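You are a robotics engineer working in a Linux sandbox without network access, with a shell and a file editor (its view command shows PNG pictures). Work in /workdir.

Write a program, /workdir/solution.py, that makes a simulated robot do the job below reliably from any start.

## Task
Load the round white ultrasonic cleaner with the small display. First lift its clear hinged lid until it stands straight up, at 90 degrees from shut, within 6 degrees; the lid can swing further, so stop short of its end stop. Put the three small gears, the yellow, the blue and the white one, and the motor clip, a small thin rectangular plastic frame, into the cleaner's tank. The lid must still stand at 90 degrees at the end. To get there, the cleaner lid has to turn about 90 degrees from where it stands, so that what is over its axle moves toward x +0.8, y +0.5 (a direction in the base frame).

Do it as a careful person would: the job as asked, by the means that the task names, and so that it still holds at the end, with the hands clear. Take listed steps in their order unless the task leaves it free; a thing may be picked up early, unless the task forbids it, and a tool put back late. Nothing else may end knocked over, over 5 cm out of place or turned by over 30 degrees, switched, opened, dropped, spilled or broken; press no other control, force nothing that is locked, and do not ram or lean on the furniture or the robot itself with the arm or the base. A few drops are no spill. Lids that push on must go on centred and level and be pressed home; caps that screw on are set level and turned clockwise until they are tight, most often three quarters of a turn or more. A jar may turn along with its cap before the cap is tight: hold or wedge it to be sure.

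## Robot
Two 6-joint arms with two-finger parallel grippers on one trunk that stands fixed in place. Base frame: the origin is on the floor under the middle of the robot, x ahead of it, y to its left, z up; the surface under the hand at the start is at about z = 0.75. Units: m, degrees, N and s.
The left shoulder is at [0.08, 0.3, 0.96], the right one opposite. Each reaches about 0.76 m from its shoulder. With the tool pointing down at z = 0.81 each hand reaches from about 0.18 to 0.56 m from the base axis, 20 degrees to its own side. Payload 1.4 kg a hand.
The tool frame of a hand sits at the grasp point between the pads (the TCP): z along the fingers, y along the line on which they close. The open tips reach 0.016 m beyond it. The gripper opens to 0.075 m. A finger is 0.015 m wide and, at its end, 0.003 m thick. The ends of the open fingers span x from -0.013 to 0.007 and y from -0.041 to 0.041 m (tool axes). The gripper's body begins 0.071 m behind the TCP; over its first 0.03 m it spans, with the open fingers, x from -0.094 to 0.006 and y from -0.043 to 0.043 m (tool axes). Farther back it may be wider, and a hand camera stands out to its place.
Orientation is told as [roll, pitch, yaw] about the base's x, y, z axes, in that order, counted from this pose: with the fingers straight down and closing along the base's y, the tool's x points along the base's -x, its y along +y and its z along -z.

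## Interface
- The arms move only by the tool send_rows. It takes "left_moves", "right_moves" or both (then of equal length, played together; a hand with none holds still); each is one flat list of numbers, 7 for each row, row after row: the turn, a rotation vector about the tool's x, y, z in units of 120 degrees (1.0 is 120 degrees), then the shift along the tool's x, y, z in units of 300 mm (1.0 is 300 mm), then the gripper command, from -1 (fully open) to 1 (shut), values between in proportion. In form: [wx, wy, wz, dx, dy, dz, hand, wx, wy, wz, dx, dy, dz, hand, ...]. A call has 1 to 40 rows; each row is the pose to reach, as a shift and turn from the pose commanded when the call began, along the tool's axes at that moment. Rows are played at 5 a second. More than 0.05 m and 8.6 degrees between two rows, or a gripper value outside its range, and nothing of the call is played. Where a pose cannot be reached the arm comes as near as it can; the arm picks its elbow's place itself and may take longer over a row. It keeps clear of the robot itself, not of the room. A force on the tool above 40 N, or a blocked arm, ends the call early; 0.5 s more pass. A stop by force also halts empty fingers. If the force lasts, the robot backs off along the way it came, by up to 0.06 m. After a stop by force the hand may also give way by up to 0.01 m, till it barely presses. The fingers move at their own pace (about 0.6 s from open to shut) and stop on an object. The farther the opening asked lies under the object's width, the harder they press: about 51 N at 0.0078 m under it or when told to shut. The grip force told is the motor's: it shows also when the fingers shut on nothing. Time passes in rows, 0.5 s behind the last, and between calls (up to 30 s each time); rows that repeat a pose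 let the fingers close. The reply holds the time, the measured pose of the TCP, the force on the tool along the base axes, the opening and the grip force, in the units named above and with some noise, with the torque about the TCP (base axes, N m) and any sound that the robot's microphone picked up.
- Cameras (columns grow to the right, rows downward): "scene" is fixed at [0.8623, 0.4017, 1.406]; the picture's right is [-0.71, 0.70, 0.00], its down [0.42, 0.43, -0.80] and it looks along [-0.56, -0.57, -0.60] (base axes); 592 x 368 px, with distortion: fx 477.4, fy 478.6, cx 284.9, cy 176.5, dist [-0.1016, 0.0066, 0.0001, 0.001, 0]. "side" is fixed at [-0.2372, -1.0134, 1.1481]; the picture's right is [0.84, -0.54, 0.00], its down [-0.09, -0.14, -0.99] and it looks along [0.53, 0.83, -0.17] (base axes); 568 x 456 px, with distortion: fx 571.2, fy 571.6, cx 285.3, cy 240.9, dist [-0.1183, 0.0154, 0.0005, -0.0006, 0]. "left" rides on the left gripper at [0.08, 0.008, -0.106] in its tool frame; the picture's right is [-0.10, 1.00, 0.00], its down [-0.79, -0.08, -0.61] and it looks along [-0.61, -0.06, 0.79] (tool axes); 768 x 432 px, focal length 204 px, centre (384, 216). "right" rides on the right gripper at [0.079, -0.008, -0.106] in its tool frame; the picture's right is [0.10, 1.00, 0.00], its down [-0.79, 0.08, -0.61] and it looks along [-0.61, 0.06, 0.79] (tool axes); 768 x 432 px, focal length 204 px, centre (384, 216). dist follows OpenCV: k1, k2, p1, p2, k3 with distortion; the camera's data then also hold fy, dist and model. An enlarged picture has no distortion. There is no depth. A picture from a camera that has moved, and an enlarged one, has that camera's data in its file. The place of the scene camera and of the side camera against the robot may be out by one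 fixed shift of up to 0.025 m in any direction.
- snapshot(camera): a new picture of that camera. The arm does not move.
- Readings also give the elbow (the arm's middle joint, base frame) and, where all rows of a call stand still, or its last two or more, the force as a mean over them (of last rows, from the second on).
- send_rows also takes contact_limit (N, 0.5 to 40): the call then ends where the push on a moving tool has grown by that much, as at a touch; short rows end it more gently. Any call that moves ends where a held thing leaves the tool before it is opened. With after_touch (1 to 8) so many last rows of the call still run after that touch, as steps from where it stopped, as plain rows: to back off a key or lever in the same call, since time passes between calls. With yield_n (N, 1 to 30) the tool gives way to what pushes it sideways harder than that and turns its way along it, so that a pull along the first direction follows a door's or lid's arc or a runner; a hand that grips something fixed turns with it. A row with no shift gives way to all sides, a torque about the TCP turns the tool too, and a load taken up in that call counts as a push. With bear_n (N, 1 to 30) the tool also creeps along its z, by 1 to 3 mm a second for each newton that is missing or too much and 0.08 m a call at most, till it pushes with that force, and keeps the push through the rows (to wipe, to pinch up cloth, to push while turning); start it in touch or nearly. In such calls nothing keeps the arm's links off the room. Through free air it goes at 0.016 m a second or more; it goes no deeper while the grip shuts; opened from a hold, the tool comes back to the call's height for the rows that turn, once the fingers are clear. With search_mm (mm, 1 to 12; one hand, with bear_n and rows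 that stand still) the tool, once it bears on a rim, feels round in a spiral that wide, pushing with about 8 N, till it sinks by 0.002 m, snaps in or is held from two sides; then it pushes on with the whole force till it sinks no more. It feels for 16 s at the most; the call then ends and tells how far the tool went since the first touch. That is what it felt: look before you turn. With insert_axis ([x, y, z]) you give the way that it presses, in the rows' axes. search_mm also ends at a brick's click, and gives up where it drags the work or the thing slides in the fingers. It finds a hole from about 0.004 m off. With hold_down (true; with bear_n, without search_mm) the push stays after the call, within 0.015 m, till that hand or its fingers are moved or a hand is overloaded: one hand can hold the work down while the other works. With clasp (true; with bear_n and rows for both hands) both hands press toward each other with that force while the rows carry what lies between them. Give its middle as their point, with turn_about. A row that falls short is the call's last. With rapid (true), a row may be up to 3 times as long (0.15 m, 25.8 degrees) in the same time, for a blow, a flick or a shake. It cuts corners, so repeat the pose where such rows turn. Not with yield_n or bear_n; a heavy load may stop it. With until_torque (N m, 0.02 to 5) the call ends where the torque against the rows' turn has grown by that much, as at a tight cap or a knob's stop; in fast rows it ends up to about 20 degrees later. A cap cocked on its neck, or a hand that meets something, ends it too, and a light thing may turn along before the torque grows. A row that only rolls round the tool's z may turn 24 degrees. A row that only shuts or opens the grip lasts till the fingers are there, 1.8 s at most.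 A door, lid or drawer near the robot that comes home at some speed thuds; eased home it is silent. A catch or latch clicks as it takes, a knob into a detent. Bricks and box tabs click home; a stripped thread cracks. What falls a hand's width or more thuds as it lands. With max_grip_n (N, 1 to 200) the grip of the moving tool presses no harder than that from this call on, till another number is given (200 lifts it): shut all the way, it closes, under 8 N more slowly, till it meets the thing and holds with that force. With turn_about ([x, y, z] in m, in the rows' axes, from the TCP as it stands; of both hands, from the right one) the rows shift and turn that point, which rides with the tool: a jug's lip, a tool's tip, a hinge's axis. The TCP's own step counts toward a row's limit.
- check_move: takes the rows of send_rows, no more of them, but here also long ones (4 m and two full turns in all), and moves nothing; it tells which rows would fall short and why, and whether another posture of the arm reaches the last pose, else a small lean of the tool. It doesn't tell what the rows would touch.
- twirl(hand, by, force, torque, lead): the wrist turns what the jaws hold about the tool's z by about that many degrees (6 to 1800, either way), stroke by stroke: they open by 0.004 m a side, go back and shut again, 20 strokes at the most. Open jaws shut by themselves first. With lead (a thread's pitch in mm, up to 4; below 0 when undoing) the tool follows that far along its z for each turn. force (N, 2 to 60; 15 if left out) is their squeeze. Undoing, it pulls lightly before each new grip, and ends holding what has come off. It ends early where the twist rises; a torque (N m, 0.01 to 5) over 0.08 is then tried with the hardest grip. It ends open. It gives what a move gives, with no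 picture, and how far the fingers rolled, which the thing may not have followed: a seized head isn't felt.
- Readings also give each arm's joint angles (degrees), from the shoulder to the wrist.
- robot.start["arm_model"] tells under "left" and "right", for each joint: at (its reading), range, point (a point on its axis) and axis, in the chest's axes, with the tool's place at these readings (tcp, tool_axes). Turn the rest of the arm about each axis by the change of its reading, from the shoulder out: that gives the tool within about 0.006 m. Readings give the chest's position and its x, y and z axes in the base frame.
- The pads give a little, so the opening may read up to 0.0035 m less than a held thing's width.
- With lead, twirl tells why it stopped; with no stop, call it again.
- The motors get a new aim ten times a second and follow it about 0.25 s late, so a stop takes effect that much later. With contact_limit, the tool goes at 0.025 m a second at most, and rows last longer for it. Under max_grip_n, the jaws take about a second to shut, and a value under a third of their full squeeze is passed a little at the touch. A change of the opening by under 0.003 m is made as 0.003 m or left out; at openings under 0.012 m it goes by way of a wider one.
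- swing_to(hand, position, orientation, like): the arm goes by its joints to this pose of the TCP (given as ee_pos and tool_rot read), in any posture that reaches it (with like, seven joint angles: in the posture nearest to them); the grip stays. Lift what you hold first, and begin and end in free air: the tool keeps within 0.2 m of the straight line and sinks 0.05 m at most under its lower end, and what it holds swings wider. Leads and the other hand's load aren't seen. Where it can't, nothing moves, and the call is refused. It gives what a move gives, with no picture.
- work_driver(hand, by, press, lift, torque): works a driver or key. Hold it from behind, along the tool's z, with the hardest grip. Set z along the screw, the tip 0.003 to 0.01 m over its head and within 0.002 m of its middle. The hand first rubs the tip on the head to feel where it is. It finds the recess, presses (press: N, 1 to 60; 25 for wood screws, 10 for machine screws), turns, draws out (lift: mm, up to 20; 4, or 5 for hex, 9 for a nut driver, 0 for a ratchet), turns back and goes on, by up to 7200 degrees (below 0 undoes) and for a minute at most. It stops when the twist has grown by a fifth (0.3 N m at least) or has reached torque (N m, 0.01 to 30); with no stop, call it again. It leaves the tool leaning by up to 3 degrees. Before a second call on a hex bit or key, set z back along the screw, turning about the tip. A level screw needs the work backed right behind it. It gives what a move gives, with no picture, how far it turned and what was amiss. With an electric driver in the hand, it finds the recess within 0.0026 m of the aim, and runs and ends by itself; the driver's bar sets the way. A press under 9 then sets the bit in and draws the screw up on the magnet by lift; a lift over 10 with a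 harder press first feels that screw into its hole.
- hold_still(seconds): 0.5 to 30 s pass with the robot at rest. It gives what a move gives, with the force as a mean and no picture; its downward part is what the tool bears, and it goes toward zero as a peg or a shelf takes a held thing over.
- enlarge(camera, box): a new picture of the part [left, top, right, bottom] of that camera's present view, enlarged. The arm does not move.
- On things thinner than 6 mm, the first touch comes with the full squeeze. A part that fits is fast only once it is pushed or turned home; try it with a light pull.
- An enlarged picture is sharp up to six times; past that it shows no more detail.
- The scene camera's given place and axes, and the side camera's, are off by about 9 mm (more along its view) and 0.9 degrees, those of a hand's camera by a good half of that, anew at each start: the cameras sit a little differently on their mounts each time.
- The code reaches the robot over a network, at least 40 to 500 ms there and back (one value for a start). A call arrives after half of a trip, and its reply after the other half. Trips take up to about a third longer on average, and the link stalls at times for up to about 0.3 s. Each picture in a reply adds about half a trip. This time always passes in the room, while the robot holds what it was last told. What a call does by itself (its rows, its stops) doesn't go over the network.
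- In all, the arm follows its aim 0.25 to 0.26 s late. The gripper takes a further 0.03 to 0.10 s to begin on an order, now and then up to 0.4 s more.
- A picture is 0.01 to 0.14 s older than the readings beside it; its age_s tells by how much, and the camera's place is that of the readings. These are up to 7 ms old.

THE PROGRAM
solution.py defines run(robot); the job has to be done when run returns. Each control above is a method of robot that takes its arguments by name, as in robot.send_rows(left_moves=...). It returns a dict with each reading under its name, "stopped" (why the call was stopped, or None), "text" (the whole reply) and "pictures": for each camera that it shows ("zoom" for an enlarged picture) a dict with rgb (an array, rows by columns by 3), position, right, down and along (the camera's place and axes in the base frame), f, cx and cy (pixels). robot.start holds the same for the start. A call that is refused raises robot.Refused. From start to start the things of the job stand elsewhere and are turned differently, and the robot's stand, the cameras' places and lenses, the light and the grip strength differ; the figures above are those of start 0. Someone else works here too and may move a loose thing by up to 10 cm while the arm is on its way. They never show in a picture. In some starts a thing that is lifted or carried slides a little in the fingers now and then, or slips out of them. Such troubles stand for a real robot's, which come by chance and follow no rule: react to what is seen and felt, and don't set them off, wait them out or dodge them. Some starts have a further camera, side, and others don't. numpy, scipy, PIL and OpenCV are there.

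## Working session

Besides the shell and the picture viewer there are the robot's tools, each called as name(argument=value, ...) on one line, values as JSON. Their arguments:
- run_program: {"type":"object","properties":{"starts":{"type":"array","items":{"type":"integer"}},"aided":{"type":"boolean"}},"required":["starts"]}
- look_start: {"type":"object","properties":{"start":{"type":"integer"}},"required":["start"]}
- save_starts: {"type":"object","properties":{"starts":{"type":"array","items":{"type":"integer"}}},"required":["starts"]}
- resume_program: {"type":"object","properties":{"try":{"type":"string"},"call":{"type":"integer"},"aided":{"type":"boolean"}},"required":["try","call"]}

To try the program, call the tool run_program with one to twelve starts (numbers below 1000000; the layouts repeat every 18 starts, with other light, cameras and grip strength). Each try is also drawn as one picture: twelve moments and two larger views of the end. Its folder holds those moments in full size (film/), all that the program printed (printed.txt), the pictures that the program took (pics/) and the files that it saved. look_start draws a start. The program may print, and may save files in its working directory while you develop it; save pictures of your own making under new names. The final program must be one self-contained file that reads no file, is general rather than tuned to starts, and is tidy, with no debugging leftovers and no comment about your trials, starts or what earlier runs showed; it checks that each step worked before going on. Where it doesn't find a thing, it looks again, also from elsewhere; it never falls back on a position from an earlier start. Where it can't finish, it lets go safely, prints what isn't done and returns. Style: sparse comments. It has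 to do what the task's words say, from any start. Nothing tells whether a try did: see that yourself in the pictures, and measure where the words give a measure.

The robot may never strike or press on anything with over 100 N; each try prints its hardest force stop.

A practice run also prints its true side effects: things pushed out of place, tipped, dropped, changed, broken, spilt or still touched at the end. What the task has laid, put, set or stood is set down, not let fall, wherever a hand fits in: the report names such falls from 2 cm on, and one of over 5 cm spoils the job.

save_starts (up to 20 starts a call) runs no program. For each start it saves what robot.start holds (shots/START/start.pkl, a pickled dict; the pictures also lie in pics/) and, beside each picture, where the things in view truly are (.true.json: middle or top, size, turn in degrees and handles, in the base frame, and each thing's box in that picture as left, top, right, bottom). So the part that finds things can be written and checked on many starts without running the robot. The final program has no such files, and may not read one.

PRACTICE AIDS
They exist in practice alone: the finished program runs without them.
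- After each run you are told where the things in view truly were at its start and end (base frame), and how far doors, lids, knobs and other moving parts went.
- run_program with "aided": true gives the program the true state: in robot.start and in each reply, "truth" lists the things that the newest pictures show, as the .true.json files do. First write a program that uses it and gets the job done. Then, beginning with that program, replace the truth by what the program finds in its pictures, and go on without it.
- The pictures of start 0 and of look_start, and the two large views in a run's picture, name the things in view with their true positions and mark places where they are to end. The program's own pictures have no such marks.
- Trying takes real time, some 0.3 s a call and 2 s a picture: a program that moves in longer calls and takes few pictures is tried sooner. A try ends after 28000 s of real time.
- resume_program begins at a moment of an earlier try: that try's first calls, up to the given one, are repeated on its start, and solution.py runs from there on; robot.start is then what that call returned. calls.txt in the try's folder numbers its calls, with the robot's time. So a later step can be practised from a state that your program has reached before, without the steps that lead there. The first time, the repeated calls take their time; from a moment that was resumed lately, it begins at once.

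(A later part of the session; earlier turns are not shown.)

View /workdir/v/a.png

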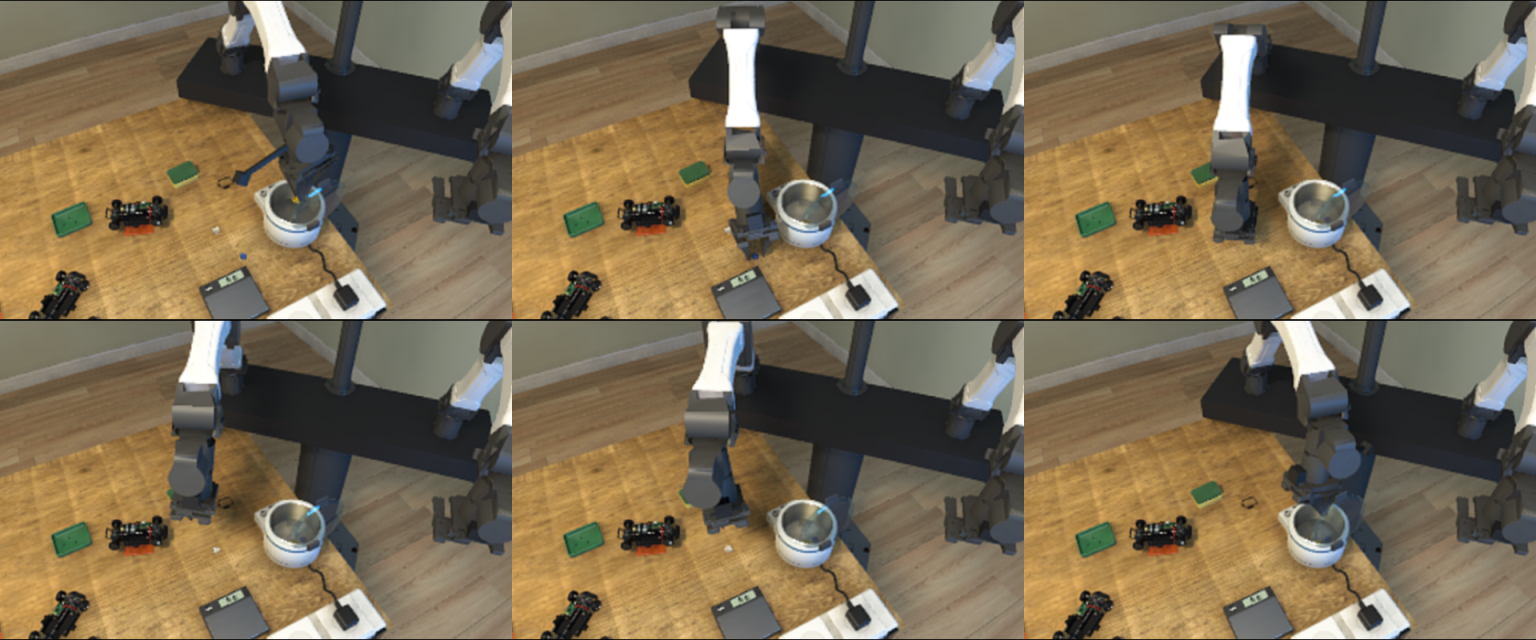

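```bash
cd /workdir && ls && wc -l src/*.py && ps aux | grep memlog | head
```

```text
__pycache__
an1.py
an10.py
an11.py
an12.py
an2.py
an3.py
an4.py
an5.py
an6.py
an7.py
an8.py
an9.py
base.py
build.sh
cal005.pkl
dev.py
ed.py
ev.py
ex1.py
ex2.py
ex3.py
ex4.py
ex5.py
ld.py
lib.py
log.pkl
memlog.sh
mk.sh
mock.py
mock2.py
mont.py
pics
pv.py
quad.pkl
runs
shots
solution.py
src
src_013
start0
summ.py
t1.py
t10.py
t11.py
t12.py
t13.py
t14.py
t15.py
t16.py
t17.py
t18.py
t19.py
t2.py
t20.py
t21.py
t3.py
t30.py
t31.py
t32.py
t4.py
t5.py
t6.py
t7.py
t8.py
t9.py
trace.txt
tracer.py
v
x_basin.py
  132 src/a_geom.py
  308 src/b_calib.py
   46 src/c_hand.py
  170 src/d_arm.py
  168 src/e_cleaner.py
  144 src/f_parts.py
  142 src/g_room.py
  154 src/h_plans.py
  437 src/i_job.py
 1701 total
agent     5921  0.0  0.1   5392  4104 ?        S    10:26   0:00 bash memlog.sh
agent     7173  0.0  0.0   4320  2652 ?        S    11:04   0:00 grep memlog
```

```bash
cd /workdir && cat src/a_geom.py src/c_hand.py src/d_arm.py
```

```text
"""Open the ultrasonic cleaner's lid to 90 degrees and set three gears and the motor clip into its tank."""
from contextlib import suppress
from functools import cached_property, lru_cache

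import cv2
import numpy as np
from scipy import ndimage
from scipy.spatial import cKDTree
from scipy.spatial.transform import Rotation

TABLE, TABLE_STEP = 0.75, 0.005
UP = np.array([0.0, 0.0, 1.0])
DOWNWARD = np.diag([-1.0, 1.0, -1.0])
JOINTS = [0, 1, 3, 4, 5, 6]
RANDOM = np.random.default_rng(0)


class Trouble(Exception):
    """A step that could not be done."""


class NoView(Trouble):
    """Something that no camera gets to see."""


def unit(v):
    return v / np.linalg.norm(v, axis=-1, keepdims=True)


def turn(vector):
    return Rotation.from_rotvec(vector).as_matrix()


def turn_of(matrix):
    return Rotation.from_matrix(matrix).as_rotvec()


def squared_up(matrix):
    u, _, v = np.linalg.svd(matrix)
    return u @ v


def heading(v):
    return np.degrees(np.arctan2(v[1], v[0]))


def along(degrees):
    a = np.radians(degrees)
    return np.stack([np.cos(a), np.sin(a), 0 * a], -1)


def attitude(yaw, tilt):
    """Tool axes with level jaws, the fingers leaning out by tilt toward the heading yaw."""
    yaw, tilt = np.broadcast_arrays(yaw, tilt)
    angles = np.stack([0 * yaw, -tilt, yaw], -1)
    return Rotation.from_euler("xyz", angles, degrees=True).as_matrix() @ DOWNWARD


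def skew(v):
    return np.cross(np.eye(3), np.asarray(v)[..., None, :])


class Chain:
    """Kinematics of one arm; joint angles may come in batches."""

    def __init__(self, model, chest, axes):
        self.home = np.radians(model["at"])[JOINTS]
        self.low, self.high = np.radians(model["range"])[JOINTS].T
        self.points = chest + np.array(model["point"])[JOINTS] @ axes
        self.axes = unit(np.array(model["axis"])[JOINTS] @ axes)
        self.tcp = chest + np.array(model["tcp"]) @ axes
        self.tool = squared_up((np.array(model["tool_axes"]) @ axes).T)
        upper, fore = self.points[2] - self.points[1], self.points[3] - self.points[2]
        straight = self.home[2] - np.arccos(unit(upper) @ unit(fore))
        self.low, self.high = self.low + np.radians(2.5), self.high - np.radians(2.5)
        self.low[2] = straight + np.radians(6)
        self.skews = skew(self.axes)

    def frames(self, q):
        """TCP, tool axes, and each joint's place and axis."""
        d = np.asarray(q) - self.home
        rot, shift = np.eye(3), np.zeros(d.shape[:-1] + (3,))
        points, axes = [], []
        for j, k in enumerate(self.skews):
            points.append(rot @ self.points[j] + shift)
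            axes.append(rot @ self.axes[j] + 0 * shift)
            a = d[..., j, None, None]
            rot = rot @ (np.eye(3) + np.sin(a) * k + (1 - np.cos(a)) * (k @ k))
            shift = points[-1] - rot @ self.points[j]
        return rot @ self.tcp + shift, rot @ self.tool, np.stack(points, -2), np.stack(axes, -2)

    @staticmethod
    def jacobian(p, points, axes):
        return np.concatenate([np.cross(axes, p[..., None, :] - points), axes], -1).swapaxes(-1, -2)

    def solve(self, p, rot, q=None, frames=None, rounds=30):
        """Joint angles for poses, and whether they reach them."""
        p, rot = np.asarray(p, float), np.asarray(rot)
        shape = np.broadcast_shapes(p.shape[:-1], rot.shape[:-2])
        p = np.broadcast_to(p, shape + (3,)).reshape(-1, 3)
        rot = np.broadcast_to(rot, shape + (3, 3)).reshape(-1, 3, 3)
        q = np.broadcast_to(self.home if q is None else q, shape + (6,)).reshape(-1, 6).copy()
        scale = np.array([1, 1, 1, 0.15, 0.15, 0.15])
        for _ in range(rounds):
            at, axes_now, points, axes = (frames or self.frames)(q)
            miss = np.hstack([p - at, turn_of(rot @ axes_now.swapaxes(1, 2))]) * scale
            reached = np.abs(miss).max(1) < 1e-4
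            if reached.all():
                break
            jac = self.jacobian(at, points, axes) * scale[:, None]
            jt = jac.swapaxes(1, 2)
            step = np.linalg.solve(jt @ jac + 2e-5 * np.eye(6), jt @ miss[..., None])[..., 0]
            step /= np.maximum(1, np.abs(step).max(1, keepdims=True) / 0.4)
            q = np.clip(q + step, self.low, self.high)
        return q.reshape(shape + (6,)), reached.reshape(shape)


def plane_grid(centre, half, step, z):
    n = int(round(half / step))
    offsets = np.arange(-n, n + 1) * step
    x, y = np.meshgrid(centre[0] + offsets, centre[1] + offsets, indexing="ij")
    return np.stack([x, y, np.full_like(x, z)], -1)


def climb(score, start, spread, rounds=12, count=100):
    """The values near start with the best score; score takes a batch of them."""
    best, spread = np.array(start, float), np.array(spread, float)
    for _ in range(rounds):
        tried = best + spread * RANDOM.normal(size=(count, len(best)))
        tried = tried[np.argsort(-score(tried))[:count // 10]]
        best, spread = tried.mean(0), 0.55 * spread + 0.45 * tried.std(0)
    return best, score(best[None])[0]


# A finger's outline in the tool's x and z, with its thickness there.
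FINGER = np.array([[0.007, 0.016, 0.003], [-0.005, 0.016, 0.003], [0.007, -0.012, 0.008], [-0.033, -0.012, 0.008],
                   [0.007, -0.033, 0.017], [-0.055, -0.033, 0.017], [0.007, -0.05, 0.025], [-0.097, -0.05, 0.025],
                   [0.007, -0.068, 0.025], [-0.097, -0.068, 0.025]])


def box(low, high):
    return np.array(np.meshgrid(*zip(low, high))).reshape(3, -1).T


def hand_parts(opening):
    """Corners of the hand's convex pieces in the tool frame."""
    parts = []
    for side in (-1, 1):
        for k in range(0, len(FINGER) - 2, 2):
            x, z, thick = FINGER[k:k + 4].T
            parts.append(np.vstack([np.c_[x, side * (opening / 2 + t), z] for t in (0 * thick, thick)]))
    return parts + [box((-0.097, -0.043, -0.09), (0.007, 0.043, -0.062)), box((-0.073, -0.029, -0.15), (-0.015, 0.029, -0.09))]


def hand_points(opening):
    """Points on the fingers, the gripper's body and the camera in the tool frame, for one or many openings."""
    levels = np.array([16, 13, 9, 4, -3, -12, -19, -26, -33, -37, -41, -45, -50, -68]) / 1000
    back, front = (np.stack([np.interp(levels, edge[:, 1], column) for column in edge.T], 1)
                   for edge in (FINGER[-2::-2], FINGER[::-2]))
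    x, z, thick = np.vstack([back, (back + front) / 2, front]).T
    fingers = np.vstack([np.c_[x, side * t, z] for side in (-1, 1) for t in (0 * thick, thick)])
    body = np.array(np.meshgrid(np.linspace(-0.097, 0.007, 5), np.linspace(-0.043, 0.043, 4), [-0.09, -0.062]))
    stalk = np.linspace([0, 0, -0.1], [0.07, 0, -0.118], 5)
    camera = np.array(np.meshgrid([0.074, 0.104], [-0.02, 0, 0.02], [-0.136, -0.106]))
    shut = np.vstack([fingers, body.reshape(3, -1).T, stalk, camera.reshape(3, -1).T])
    travel = np.zeros_like(shut)
    travel[:len(fingers), 1] = np.repeat([-0.5, 0.5], len(fingers) // 2)
    return shut + np.multiply.outer(opening, travel)


def pinch_offset(rot):
    """From the TCP to the spot that the pads close over when the fingertips stand on the table."""
    corners = np.array([[0.007, 0, 0.004], [0.007, 0, 0.013], [0.005, 0, 0.016], [-0.004, 0, 0.016], [-0.012, 0, 0.008]])
    tip = np.vstack([np.linspace(a, b, int(np.linalg.norm(b - a) / 0.0004)) for a, b in zip(corners, corners[1:])])
    tip = tip @ rot.swapaxes(-1, -2)
    lowest = tip[..., 2:].min(-2)
    near = tip[..., 2:] < lowest[..., None, :] + 0.003
    return np.concatenate([(tip[..., :2] * near).sum(-2) / near.sum(-2), lowest], -1)


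OPEN, EMPTY, NOTHING = 0.075, 0.002, np.zeros((0, 3))
JOINT_LAG = np.radians([0.18, 0.62, 0.45, 0.22, 0.35, 0.2])
ASTRAY = np.radians(4)
WIDE = (128, 0, 640, 288)


def camera_pose(data):
    return np.array(data["position"], float), squared_up(np.c_[data["right"], data["down"], data["along"]])


class Arm:
    """One arm: its moves, made in joint space with the joints' friction allowed for, and its camera."""

    def __init__(self, robot, side):
        self.robot, self.side, start = robot, side, robot.start
        self.chain = Chain(start["arm_model"][side], np.array(start["chest position"]), np.array(start["chest axes"]))
        self.model = Model(self.chain)
        place, axes = camera_pose(start["pictures"][side])
        self.model.camera_place = self.chain.tool.T @ (place - self.chain.tcp)
        self.model.camera_axes = self.chain.tool.T @ axes
        self.q, self.in_step = self.chain.home.copy(), True
        self.read(start)
        self.aim, self.asked, self.load = self.q.copy(), OPEN, NOTHING
        self.view = self.way_out = None

    def read(self, reply):
        self.reply = reply
        self.opening = reply[self.side + "_grip_width"]
        self.angles = np.radians(reply[self.side + "_joint angles"])[JOINTS]
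        rot = Rotation.from_euler("xyz", reply[self.side + "_tool_rot"], degrees=True).as_matrix() @ DOWNWARD
        self.fuse(np.array(reply[self.side + "_ee_pos"]), rot, 1500)

    def fuse(self, p, rot, turn_weight):
        """Joint angles from their coarse readings and the finer reading of the pose."""
        q, weight = self.angles.copy(), np.r_[[1e4] * 3, [turn_weight] * 3, [1500] * 6]
        for _ in range(2):
            at, axes_now, points, axes = self.chain.frames(q)
            miss = np.r_[p - at, turn_of(rot @ axes_now.T), self.angles - q]
            jac = np.vstack([self.chain.jacobian(at, points, axes), np.eye(6)])
            q += np.linalg.lstsq(jac * weight[:, None], miss * weight, rcond=None)[0]
        self.model.last_way = np.clip(self.model.last_way + (q - self.q) / 0.002, -1, 1)
        self.q = q

    def pose(self):
        return self.model.frames(self.q)[:2]

    def send(self, aims, opening=None, **options):
        """Play one row for each set of joint angles."""
        self.asked = self.asked if opening is None else opening
        aims = np.vstack([self.aim, np.clip(aims, self.chain.low - 0.03, self.chain.high + 0.03)])
        while (too_long := np.flatnonzero(self.strides(aims, 0.046, 0.14) > 1)).size:
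            aims = np.insert(aims, too_long + 1, (aims[too_long] + aims[too_long + 1]) / 2, 0)
        for batch in np.split(aims[1:], range(40, len(aims) - 1, 40)):
            self.play(batch, **options)
        if np.abs(self.aim - self.q).max() > ASTRAY:
            self.play(np.tile(self.aim, (8, 1)))
        if np.abs(self.aim - self.q).max() > ASTRAY:
            self.aim, self.in_step = self.q.copy(), False
            raise Trouble("the arm did not follow")

    def play(self, aims, **options):
        p0, rot0, _, _ = self.chain.frames(self.aim)
        p, rot, _, _ = self.chain.frames(aims)
        grip = np.full(len(p), np.clip(1 - 2 * self.asked / OPEN, -1, 1))
        rows = np.c_[np.degrees(turn_of(rot0.T @ rot)) / 120, (p - p0) @ rot0 / 0.3, grip]
        self.read(self.robot.send_rows(**{self.side + "_moves": rows.ravel().tolist()}, **options))
        self.aim = aims[-1]
        if self.reply["stopped"]:
            self.aim, self.in_step = self.q.copy(), False
            raise Trouble("the arm was stopped: " + self.reply["stopped"])
        if len(self.load) and self.opening < EMPTY:
            raise Trouble("the fingers have lost their hold")

    def strides(self, path, shift, swing):
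        """The steps of a path in units of a shift or a swing of the tool, whichever gives more."""
        p, rot, _, _ = self.chain.frames(path)
        turned = np.linalg.norm(turn_of(rot[1:] @ rot[:-1].swapaxes(1, 2)), axis=1)
        return np.maximum(np.linalg.norm(np.diff(p, axis=0), axis=1) / shift, turned / swing)

    def regain_step(self):
        """After a stop the commanded pose is unknown: command the present one anew."""
        aim = self.q.copy()
        p, rot, _, _ = self.chain.frames(aim)
        angles = Rotation.from_matrix(rot @ DOWNWARD).as_euler("xyz", degrees=True)
        self.read(self.robot.swing_to(hand=self.side, position=p.tolist(), orientation=angles.tolist(),
                                      like=list(self.reply[self.side + "_joint angles"])))
        self.aim, self.in_step = aim, True

    def follow(self, path, speed=0.03, opening=None, **options):
        """Go through the joint angles of path, easing in and out, at most speed metres a row."""
        path = np.vstack([self.q, path])
        fine = np.vstack([path[:1]] + [np.linspace(a, b, 13)[1:] for a, b in zip(path, path[1:])])
        cost = np.maximum(self.strides(fine, speed, min(0.115, 9 * speed)), np.abs(np.diff(fine, axis=0)).max(1) / 0.13)
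        clock = np.r_[0, np.cumsum(cost + 1e-9)]
        count = int(np.ceil(clock[-1])) + 2
        pace = np.minimum(np.minimum(np.arange(1, count + 1), np.arange(count, 0, -1)) / 3, 1)
        while pace.sum() < clock[-1]:
            pace = np.insert(pace, len(pace) // 2, 1)
        ticks = np.cumsum(pace) / pace.sum() * clock[-1]
        wanted = np.stack([np.interp(ticks, clock, column) for column in fine.T], 1)
        lead, aims = np.clip((self.aim - self.q) / JOINT_LAG, -1, 1), []
        for before, now in zip(np.vstack([self.q, wanted]), wanted):
            lead = np.clip(lead + (now - before) / 0.002, -1, 1)
            aims.append(now + lead * JOINT_LAG)
        self.send(np.array(aims + aims[-1:]), opening, **options)

    def reach(self, p, rot):
        """Joint angles for poses in the arm's usual posture, and whether they reach them."""
        seed = self.chain.home + np.zeros(np.shape(p)[:-1] + (1,))
        out = p - self.chain.points[0]
        seed[..., 0] = np.arctan2(out[..., 1], out[..., 0])
        return self.model.solve(p, rot, seed)

    def straight(self, p, rot, start=None):
        """Joint angles along the straight way to a pose."""
        start = self.q if start is None else start
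        p0, rot0, _, _ = self.model.frames(start)
        swing = turn_of(rot @ rot0.T)
        n = int(max(np.linalg.norm(p - p0) / 0.01, np.linalg.norm(swing) / 0.08)) + 1
        share = np.arange(1, n + 1)[:, None] / n
        return self.model.solve(p0 + share * (p - p0), turn(share * swing) @ rot0, start)[0]

    def go(self, p, rot, speed, opening=None):
        self.follow(self.straight(p, rot), speed, opening)

    def close_in(self, p, rot, back, within, press=0.0):
        """Go straight to a pose; where friction leaves the tool off it, go back a little and aim beyond."""
        bias = np.zeros(3)
        for attempt in range(5):
            self.go(p + bias - press * unit(back), rot, 0.008)
            miss = p - self.pose()[0]
            miss[2] *= not press
            if np.linalg.norm(miss @ rot / within) < 1 + 0.15 * attempt:
                return
            bias += 0.6 * np.clip(miss, -0.004, 0.004)
            self.go(p + bias + back, rot, 0.012)
        raise Trouble("the hand does not get to its place")

    def set_jaws(self, opening, rows=3, **options):
        """The joints are eased first: under strain the hand would slide as the fingers move."""
        self.send(np.tile(self.q, (2, 1)))
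        self.send(np.tile(self.aim, (rows, 1)), opening, **options)

    def look(self, window):
        """A picture of a window of the camera's field, taken at rest."""
        for _ in range(3):
            data = self.robot.enlarge(camera=self.side, box=[float(v) for v in window])["pictures"]["zoom"]
            place, axes = camera_pose(data)
            rot, before = axes @ self.model.camera_axes.T, self.q
            self.fuse(place - rot @ self.model.camera_place, rot, 3000)
            if np.abs(self.q - before).max() < 0.002:
                break
        return Picture(data, View(self.model, self.q, self.opening))

    def look_at(self, point, radius):
        """An enlarged picture of a ball around a point, taken from the place of the last wide one."""
        local = (point - self.view.place) @ self.view.axes
        centre = np.array([384, 216]) + 204 * local[:2] / max(local[2], 0.02)
        half = np.clip(204 * radius * np.linalg.norm(local) / max(local[2], 0.02) ** 2, 36, 200) * np.array([16 / 9, 1])
        centre = np.clip(centre, half, [768, 432] - half)
        picture = self.look((*(centre - half), *(centre + half)))
        picture.view.slack = self.view.slack
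        picture.view.update()
        return picture

    def drift(self, p):
        """How far the hand, near the last view, truly is from where the model puts it."""
        return self.view.slack[:3] + np.cross(self.view.slack[3:], p - self.view.place)
```

```bash
cd /workdir && kill 5921; cat src/g_room.py src/h_plans.py
```

```text
CEILING = TABLE + 0.07  # Loose things on the table are taken to be no taller.
STAND = np.array([[-0.2, -0.44, 0.0], [0.165, 0.44, 0.878]])
LINK_RADIUS, BERTH = 0.04, 0.045
RAISING = [(0, -1, 0, 0, 0, 0), (0, -0.7, -0.3, 1, 0, 0)]


class Clutter:
    """What may stand round a part: all the space through which no picture shows bare table."""

    STEP = 0.0025

    def __init__(self, part, pictures, fresh, cleaner):
        heights = np.arange(TABLE + self.STEP, CEILING, self.STEP)
        cells = plane_grid(part.place, 0.17, self.STEP, 0) + heights[:, None, None, None] * UP
        self.corner = cells[0, 0, 0]

        def bare(picture, mask, where):
            return picture.sample(mask, where.reshape(-1, *where.shape[2:])).reshape(where.shape[:-1])

        free = np.zeros(cells.shape[:-1], bool)
        for picture in pictures:
            free |= bare(picture, picture.wood, cells) > 0.9
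        seen_free = seen = np.False_
        for picture in fresh:
            mask = np.where(picture.hidden, np.nan, picture.wood).astype(np.float32)
            cv2.fillConvexPoly(mask, cv2.convexHull(picture.project(part.corners(0.002)).astype(np.int32)), 1)
            values = bare(picture, mask, cells)
            free |= values > 0.9
            seen_free, seen = seen_free | (values[:3] > 0.5), seen | np.isfinite(values[:3])
        free[:3] &= seen_free | ~seen
        free |= np.linalg.norm((cells - cleaner.middle)[..., :2], axis=-1) < BODY + 0.008
        solid = ndimage.binary_opening(~free, np.ones((1, 2, 2)))
        solid = np.logical_or.accumulate(solid[::-1])[::-1]
        solid[:, [0, -1]] = solid[:, :, [0, -1]] = True
        depth = ndimage.distance_transform_edt(solid)
        self.field = self.STEP * np.where(solid, 0.5 - depth, ndimage.distance_transform_edt(~solid) - 0.5)

    def distance(self, points):
        index = np.moveaxis((points - self.corner) / self.STEP, -1, 0)[[2, 0, 1]]
        aside = ndimage.map_coordinates(self.field, index, order=1, mode="nearest")
        above = points[..., 2] - CEILING
        return np.where(above > 0, np.hypot(np.maximum(aside, 0), above), aside)


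def carried(p, rot, points):
    """Points of the tool frame in the base frame, for poses in batches."""
    return p[..., None, :] + points @ rot.swapaxes(-1, -2)


def link_points(joints):
    """Points along the forearm, which is cranked upward at the elbow, and along the wrist."""
    shoulder, elbow, wrist = (joints[..., j:j + 1, :] for j in (1, 2, 3))
    crank = elbow + 0.06 * unit(np.cross(wrist - elbow, np.cross(UP, elbow - shoulder + wrist - shoulder)))
    return np.concatenate([elbow, crank + np.linspace(0, 1, 7)[:, None] * (wrist - crank), joints[..., 4:, :]], -2)


class Room:
    """What an arm must keep clear of while the other is parked, and ways round it."""

    def __init__(self, arms):
        self.arms, self.cleaner, self.parked = arms, None, {}
        for arm, other in zip(arms, arms[::-1]):
            p, rot, joints, _ = other.model.frames(other.chain.home)
            hand = carried(p, rot, np.array([[-0.03, 0, -0.04], [0.06, 0, -0.11]]))
            self.parked[arm] = cKDTree(np.vstack([link_points(joints), hand]))

    def fixed_distance(self, arm, points, cleaner=True):
        gaps = [box_distance(points, STAND), self.parked[arm].query(points)[0] - 0.075]
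        if cleaner and self.cleaner:
            gaps.append(self.cleaner.distance(points))
        return np.min(gaps, 0)

    def link_gap(self, arm, q):
        return self.fixed_distance(arm, link_points(arm.model.frames(q)[2])).min(-1) - LINK_RADIUS

    def gap(self, arm, q):
        """How far the arm and its load are from anything, the loose things taken at their tallest."""
        points = carried(*arm.model.frames(q)[:2], np.vstack([hand_points(arm.opening), arm.load]))
        ceiling = CEILING if self.cleaner else TABLE + RIM + 0.01
        gaps = np.minimum(self.fixed_distance(arm, points), points[..., 2] - ceiling)
        return np.minimum(gaps.min(-1), self.link_gap(arm, q))

    def route(self, arm, goal):
        """Joint angles to go through to the goal, on a short way that keeps well clear."""
        ends = np.array([arm.q, goal])
        end_places, end_gaps = arm.model.frames(ends)[0], self.gap(arm, ends)
        end_gaps = end_gaps - 0.25 * np.abs(end_gaps) - 0.002

        def cost(a, b):
            q = np.linspace(a, b, int(np.abs(b - a).max() / 0.04) + 3)
            away = np.linalg.norm(arm.model.frames(q)[0][:, None] - end_places, axis=-1)
            gaps = self.gap(arm, q)
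            least = gaps[gaps < (end_gaps + 0.15 * away).min(1)].min(initial=BERTH)
            return length(a, b) + 20 * (1 - least / BERTH) ** 2 if least > 0.01 else np.inf

        def length(a, b):
            return np.linalg.norm((a - b) * [2, 2, 2, 1, 1, 0.5], axis=-1)

        ways = [(cost(arm.q, goal), [goal])]
        if ways[0][0] < length(arm.q, goal) + 0.2:
            return [goal]
        blend = arm.q + RANDOM.uniform(-0.1, 1.1, (400, 1)) * (goal - arm.q)
        stops = blend + RANDOM.normal(size=(400, 6)) * RANDOM.uniform(0.05, 0.6, (400, 1))
        stops = stops[self.gap(arm, stops) > BERTH]
        stops = stops[np.argsort(length(stops, arm.q) + length(stops, goal))][:120:3]
        raised = [end + size * np.array(way) for end in ends for size in (0.15, 0.3, 0.6) for way in RAISING]
        stops = np.clip(np.vstack([stops, raised]), arm.chain.low, arm.chain.high)
        outward, inward = np.array([(cost(arm.q, stop), cost(stop, goal)) for stop in stops]).T
        ways += [(total, [stop, goal]) for total, stop in zip(outward + inward, stops)]
        least = outward[:, None] + length(stops[:, None], stops) + inward
        for i, j in zip(*np.unravel_index(np.argsort(least, None)[:150], least.shape)):
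            if least[i, j] < min(total for total, _ in ways) - 0.2:
                ways.append((outward[i] + cost(stops[i], stops[j]) + inward[j], [stops[i], stops[j], goal]))
        total, way = min(ways, key=lambda offer: offer[0])
        if not np.isfinite(total):
            raise Trouble("no clear way for the arm")
        return way

    def viewpoint(self, arm, target, radius, distance, merit, avoid):
        """The score and the joint angles of the best look at a ball; merit rates directions from it to the camera."""
        n = 1500
        rot = attitude(heading(target - arm.chain.points[0]), RANDOM.uniform(-10, 75, n))
        rot = rot @ turn(RANDOM.normal(0, 0.25, (n, 1)) * [1, 0, 0]) @ turn(RANDOM.uniform(-1.9, 1.9, (n, 1)) * UP)
        ranges = distance * RANDOM.uniform(0.95, 1.5, n)
        rays = unit(np.c_[RANDOM.uniform(-0.45, np.maximum(0.14 - radius / ranges, -0.4)), RANDOM.uniform(-0.35, 0.35, n),
                          np.ones(n)])
        p = target - (rot @ (arm.model.camera_place + rays * ranges[:, None])[..., None])[..., 0]
        toward = -(rot @ rays[..., None])[..., 0]
        q, good = arm.reach(p, rot)
        scores = merit(toward) - ranges / distance - 0.15 * np.abs(q - arm.q).max(1) - 0.6 * np.abs(rot[:, 2, 1])
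        for eye in avoid:
            scores -= 2 * np.maximum(0, 0.6 - np.linalg.norm(toward - unit(eye - target), axis=1))
        if self.cleaner and np.linalg.norm((target - self.cleaner.middle)[:2]) > BODY:
            sight = target + toward[:, None] * np.linspace(0.02, 0.15, 10)[:, None]
            scores -= 2 * (self.cleaner.distance(sight).min(1) < 0.005)
        gaps = np.zeros(n)
        if good.any():
            gaps[good] = self.gap(arm, q[good])
        scores = np.where(gaps > 0.028, scores - 2 * np.maximum(0, 1 - gaps / BERTH), -np.inf)
        return scores.max(), q[scores.argmax()]


TAB_GRIP, PAD = np.array([0.0725, 0, 0.003]), np.array([0.0005, 0, 0.011])
TAB_OPENING, TAB_WAY, RELEASE = 0.044, 0.035, 0.005
TILTS = range(-10, 51, 5)


class Plan:
    """A pose of the tool, reached along a straight line from p + away."""

    def __init__(self, arm, p, rot, away, opening, gap, cost):
        self.arm, self.p, self.rot, self.away = arm, p, rot, away
        self.opening, self.gap, self.cost = opening, gap, cost

    @property
    def tilt(self):
        return np.degrees(np.arctan2(-self.rot[2, 0], -self.rot[2, 2]))


def crowding(gap, enough):
    return 3 * np.maximum(0, 1 - gap / enough) ** 2


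def strain(arm, q):
    """A cost for joints near their limits."""
    return np.maximum(0, 1 - np.minimum(q - arm.chain.low, arm.chain.high - q) / 0.2).sum(-1)


def effort(room, arm, p, rot, away):
    """A cost for the arm's posture along these ways in, infinite where it cannot go."""
    q, reached = arm.reach(p[:, None] + np.linspace(0, 1, 3)[:, None] * away[:, None], rot[:, None])
    links = room.link_gap(arm, q).min(1)
    return np.where(reached.all(1) & (links > 0), 0.5 * strain(arm, q).max(1) + crowding(links, 0.015), np.inf)


def cheapest(arm, p, rot, away, opening, gap, cost):
    i = cost.argmin()
    return Plan(arm, p[i], rot[i], away[i], opening[i], gap[i], cost[i]) if np.isfinite(cost[i]) else None


def plan_grasp(room, arm, part, clutter, tilts=TILTS, failed=()):
    """A way to pinch a part where it lies, if possible unlike the plans that failed, or None."""
    radial = heading(part.place - arm.chain.points[0])
    yaw, tilt, spare = (g.ravel() for g in np.meshgrid(np.arange(-120, 121, 6), tilts, [0.004, 0.008]))
    rot = attitude(radial + yaw, tilt)
    p = part.place - pinch_offset(rot)
    away = unit(UP - rot[:, :, 2])
    away *= (CEILING + 0.025 - TABLE) / away[:, 2:]
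    opening = np.minimum(2 * (part.half_width(rot[:, :, 1]) + spare), OPEN)
    cost = np.abs(tilt - 8) / 40 + np.abs(yaw) / 250 + 0.6 * (spare < 0.005) + effort(room, arm, p, rot, away)
    if part.name == CLIP:
        askew = np.abs((radial + yaw - part.yaw + 90) % 180 - 90)
        cost += (np.minimum(askew, 90 - askew) / 20) ** 2 + 1.2 * (askew > 45)
    for plan in failed:
        cost += 0.5 * np.exp(-(np.linalg.norm(turn_of(plan.rot.T @ rot), axis=1) / 0.5) ** 2)
    hand, gap = carried(p, rot, hand_points(opening)), np.inf
    for share in (0, 0.15, 0.4, 0.7, 1):
        points = hand + share * away[:, None]
        gap = np.minimum(gap, np.minimum(clutter.distance(points), room.fixed_distance(arm, points) - 0.003).min(1))
    return cheapest(arm, p, rot, away, opening, gap, cost + crowding(gap, 0.009))


def plan_placing(room, arm, opening, load, held, taken):
    """A way to set a load, picked up with the tool's axes at held, on the tank's floor beside the parts taken."""
    cleaner, hand, centre = room.cleaner, hand_points(opening + RELEASE), load.mean(0)
    radial, size = heading(cleaner.middle - arm.chain.points[0]), np.linalg.norm(load - centre, axis=1).mean()
    low, high = np.array([[radial - 120, -5, -0.4, -0.036, -0.036, 0.003], [radial + 120, 55, 0.4, 0.036, 0.036, 0.014]])
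    tried = RANDOM.uniform(low, high, (3000, 6))
    for spread in (0.1, 0.06, 0.035, 0.02, 0):
        yaw, tilt, lean, x, y, drop = tried.T
        rot = attitude(yaw, tilt) @ turn(lean[:, None] * [1, 0, 0])
        spot = cleaner.floor + np.c_[x, y, 0 * x] @ cleaner.axes.T
        height = np.maximum(drop - (hand @ rot[:, 2].T).min(0), 0.001 - (load @ rot[:, 2].T).min(0))
        p = spot - (rot @ centre) * [1, 1, 0] + height[:, None] * UP
        away = np.tile((DEPTH + 0.028) * UP, (len(p), 1))
        gap = lid_gap = np.inf
        for share in (0, 0.3, 0.6, 1):
            points = np.maximum(carried(p + share * away, rot, hand), [-np.inf, -np.inf, cleaner.floor[2] + 0.015])
            gap = np.minimum(gap, cleaner.distance(points, lid=False).min(1))
            lid_gap = np.minimum(lid_gap, cleaner.lid_distance(points, cleaner.angle).min(1))
        spread_out = np.linalg.norm((carried(p, rot, load) - cleaner.floor)[..., :2], axis=-1).max(1)
        fall, slant = height + rot[:, 2] @ centre, np.arccos(np.clip(rot[:, 2] @ held[2], -1, 1))
        cost = slant + (fall / 0.016) ** 2 + (fall / 0.016) ** 6 - 10 * np.hypot(x, y) + crowding(MOUTH - spread_out, 0.01)
        cost += crowding(gap, 0.014) + crowding(lid_gap, 0.025) + 5 * (np.minimum(gap, lid_gap) < 0.003)
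        for other in taken:
            apart = (spot - other.place) * [1, 1, 0]
            overlap = size + other.half_width(unit(apart)) + 0.002 - np.linalg.norm(apart, axis=1)
            cost += 0.006 / size ** 2 * np.maximum(0, overlap)
        best, rest = np.split(np.argsort(cost), [400])
        cost[best] += effort(room, arm, p[best], rot[best], away[best])
        cost[rest] = np.inf
        tried = np.repeat(tried[np.argsort(cost)[:40]], 20, 0)
        tried = np.clip(tried + spread * (high - low) * RANDOM.normal(size=tried.shape), low, high)
    gap = np.minimum(gap, lid_gap)
    return cheapest(arm, p, rot, away, opening + RELEASE + 0 * gap, gap, np.where(gap > 0.001, cost, np.inf))


def lid_poses(cleaner, angle, flip, tilt, lean):
    """Poses that hold the lid's tab by its sides."""
    rot = cleaner.axes @ attitude(180 + flip, tilt) @ turn(np.radians(lean)[..., None] * [1, 0, 0])
    origin, axes = cleaner.lid_frame(angle)
    return origin + axes @ TAB_GRIP - rot @ PAD, rot


def tab_plan(arm, p, rot):
    return Plan(arm, p, rot, TAB_WAY * unit(UP - rot[:, 2]), TAB_OPENING, 0, 0)


def plan_lid(room, arm, goal):
    """The cost and the steps (angle, flip, tilt, lean) of the best way to take the lid to an angle by its tab."""
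    cleaner, best = room.cleaner, (np.inf, None)
    angles = np.linspace(cleaner.angle, goal, int(abs(goal - cleaner.angle) / 10.1) + 2)
    tilt, lean = (g.ravel() for g in np.meshgrid(np.arange(-25, 71, 5), np.arange(-20, 21, 4)))
    change = ((tilt[:, None] - tilt) / 14) ** 2 + ((lean[:, None] - lean) / 8) ** 2
    for flip in (0, 180):
        total, came_from = np.zeros(len(tilt)), []
        for angle in angles:
            p, rot = lid_poses(cleaner, angle, flip, tilt, lean)
            q, reached = arm.reach(p, rot)
            if not reached.any():
                total += np.inf
                break
            hand = carried(p, rot, hand_points(2 * TAB[1, 1]))
            gap = np.minimum(cleaner.distance(hand, lid=False), cleaner.lid_distance(hand, angle, tab=False)).min(1)
            others = np.minimum(room.fixed_distance(arm, hand, cleaner=False), hand[..., 2] - CEILING).min(1)
            cost = crowding(gap, 0.003) + crowding(others, 0.01) + (lean / 10) ** 2 + ((tilt - 35) / 60) ** 2
            cost += 0.5 * strain(arm, q) + np.where(reached, 0, np.inf)
            if angle in angles[[0, -1]]:
                cost += np.where(arm.reach(p + TAB_WAY * unit(UP - rot[:, :, 2]), rot)[1], 0, np.inf)
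            came_from.append((total + change).argmin(1))
            total = (total + change).min(1) + cost
        if total.min() < best[0]:
            states = [total.argmin()]
            for back in came_from[:0:-1]:
                states.insert(0, back[states[0]])
            best = total.min(), np.c_[angles, flip + 0 * angles, tilt[states], lean[states]]
    return best


def plan_handover(room, arm, name, tilt, pictures):
    """A way to lay a part, held at this tilt, on a bare place where the other arm can pinch it."""
    grid, bare = bare_table(pictures)
    bare &= np.linalg.norm((grid - room.cleaner.middle)[..., :2], axis=-1) > BODY + 0.02
    far = np.max([np.linalg.norm((grid - hand.chain.points[0])[..., :2], axis=-1) for hand in room.arms], 0)
    space = TABLE_STEP * ndimage.distance_transform_edt(bare)
    merit = np.minimum(space, 0.06) - 0.3 * np.maximum(far, 0.5)
    best = (merit == ndimage.maximum_filter(merit, 5)) & (space > 0.03)
    for spot in grid[best][np.argsort(-merit[best])][:8]:
        part = Sighting(name, spot, 0, heading(spot - arm.chain.points[0]))
        clutter = Clutter(part, pictures, [], room.cleaner)
        plans = {hand: plan_grasp(room, hand, part, clutter, [tilt] if hand is arm else TILTS) for hand in room.arms}
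        if all(plan and plan.gap > 0.005 for plan in plans.values()):
            return plans[arm]
    return None
```

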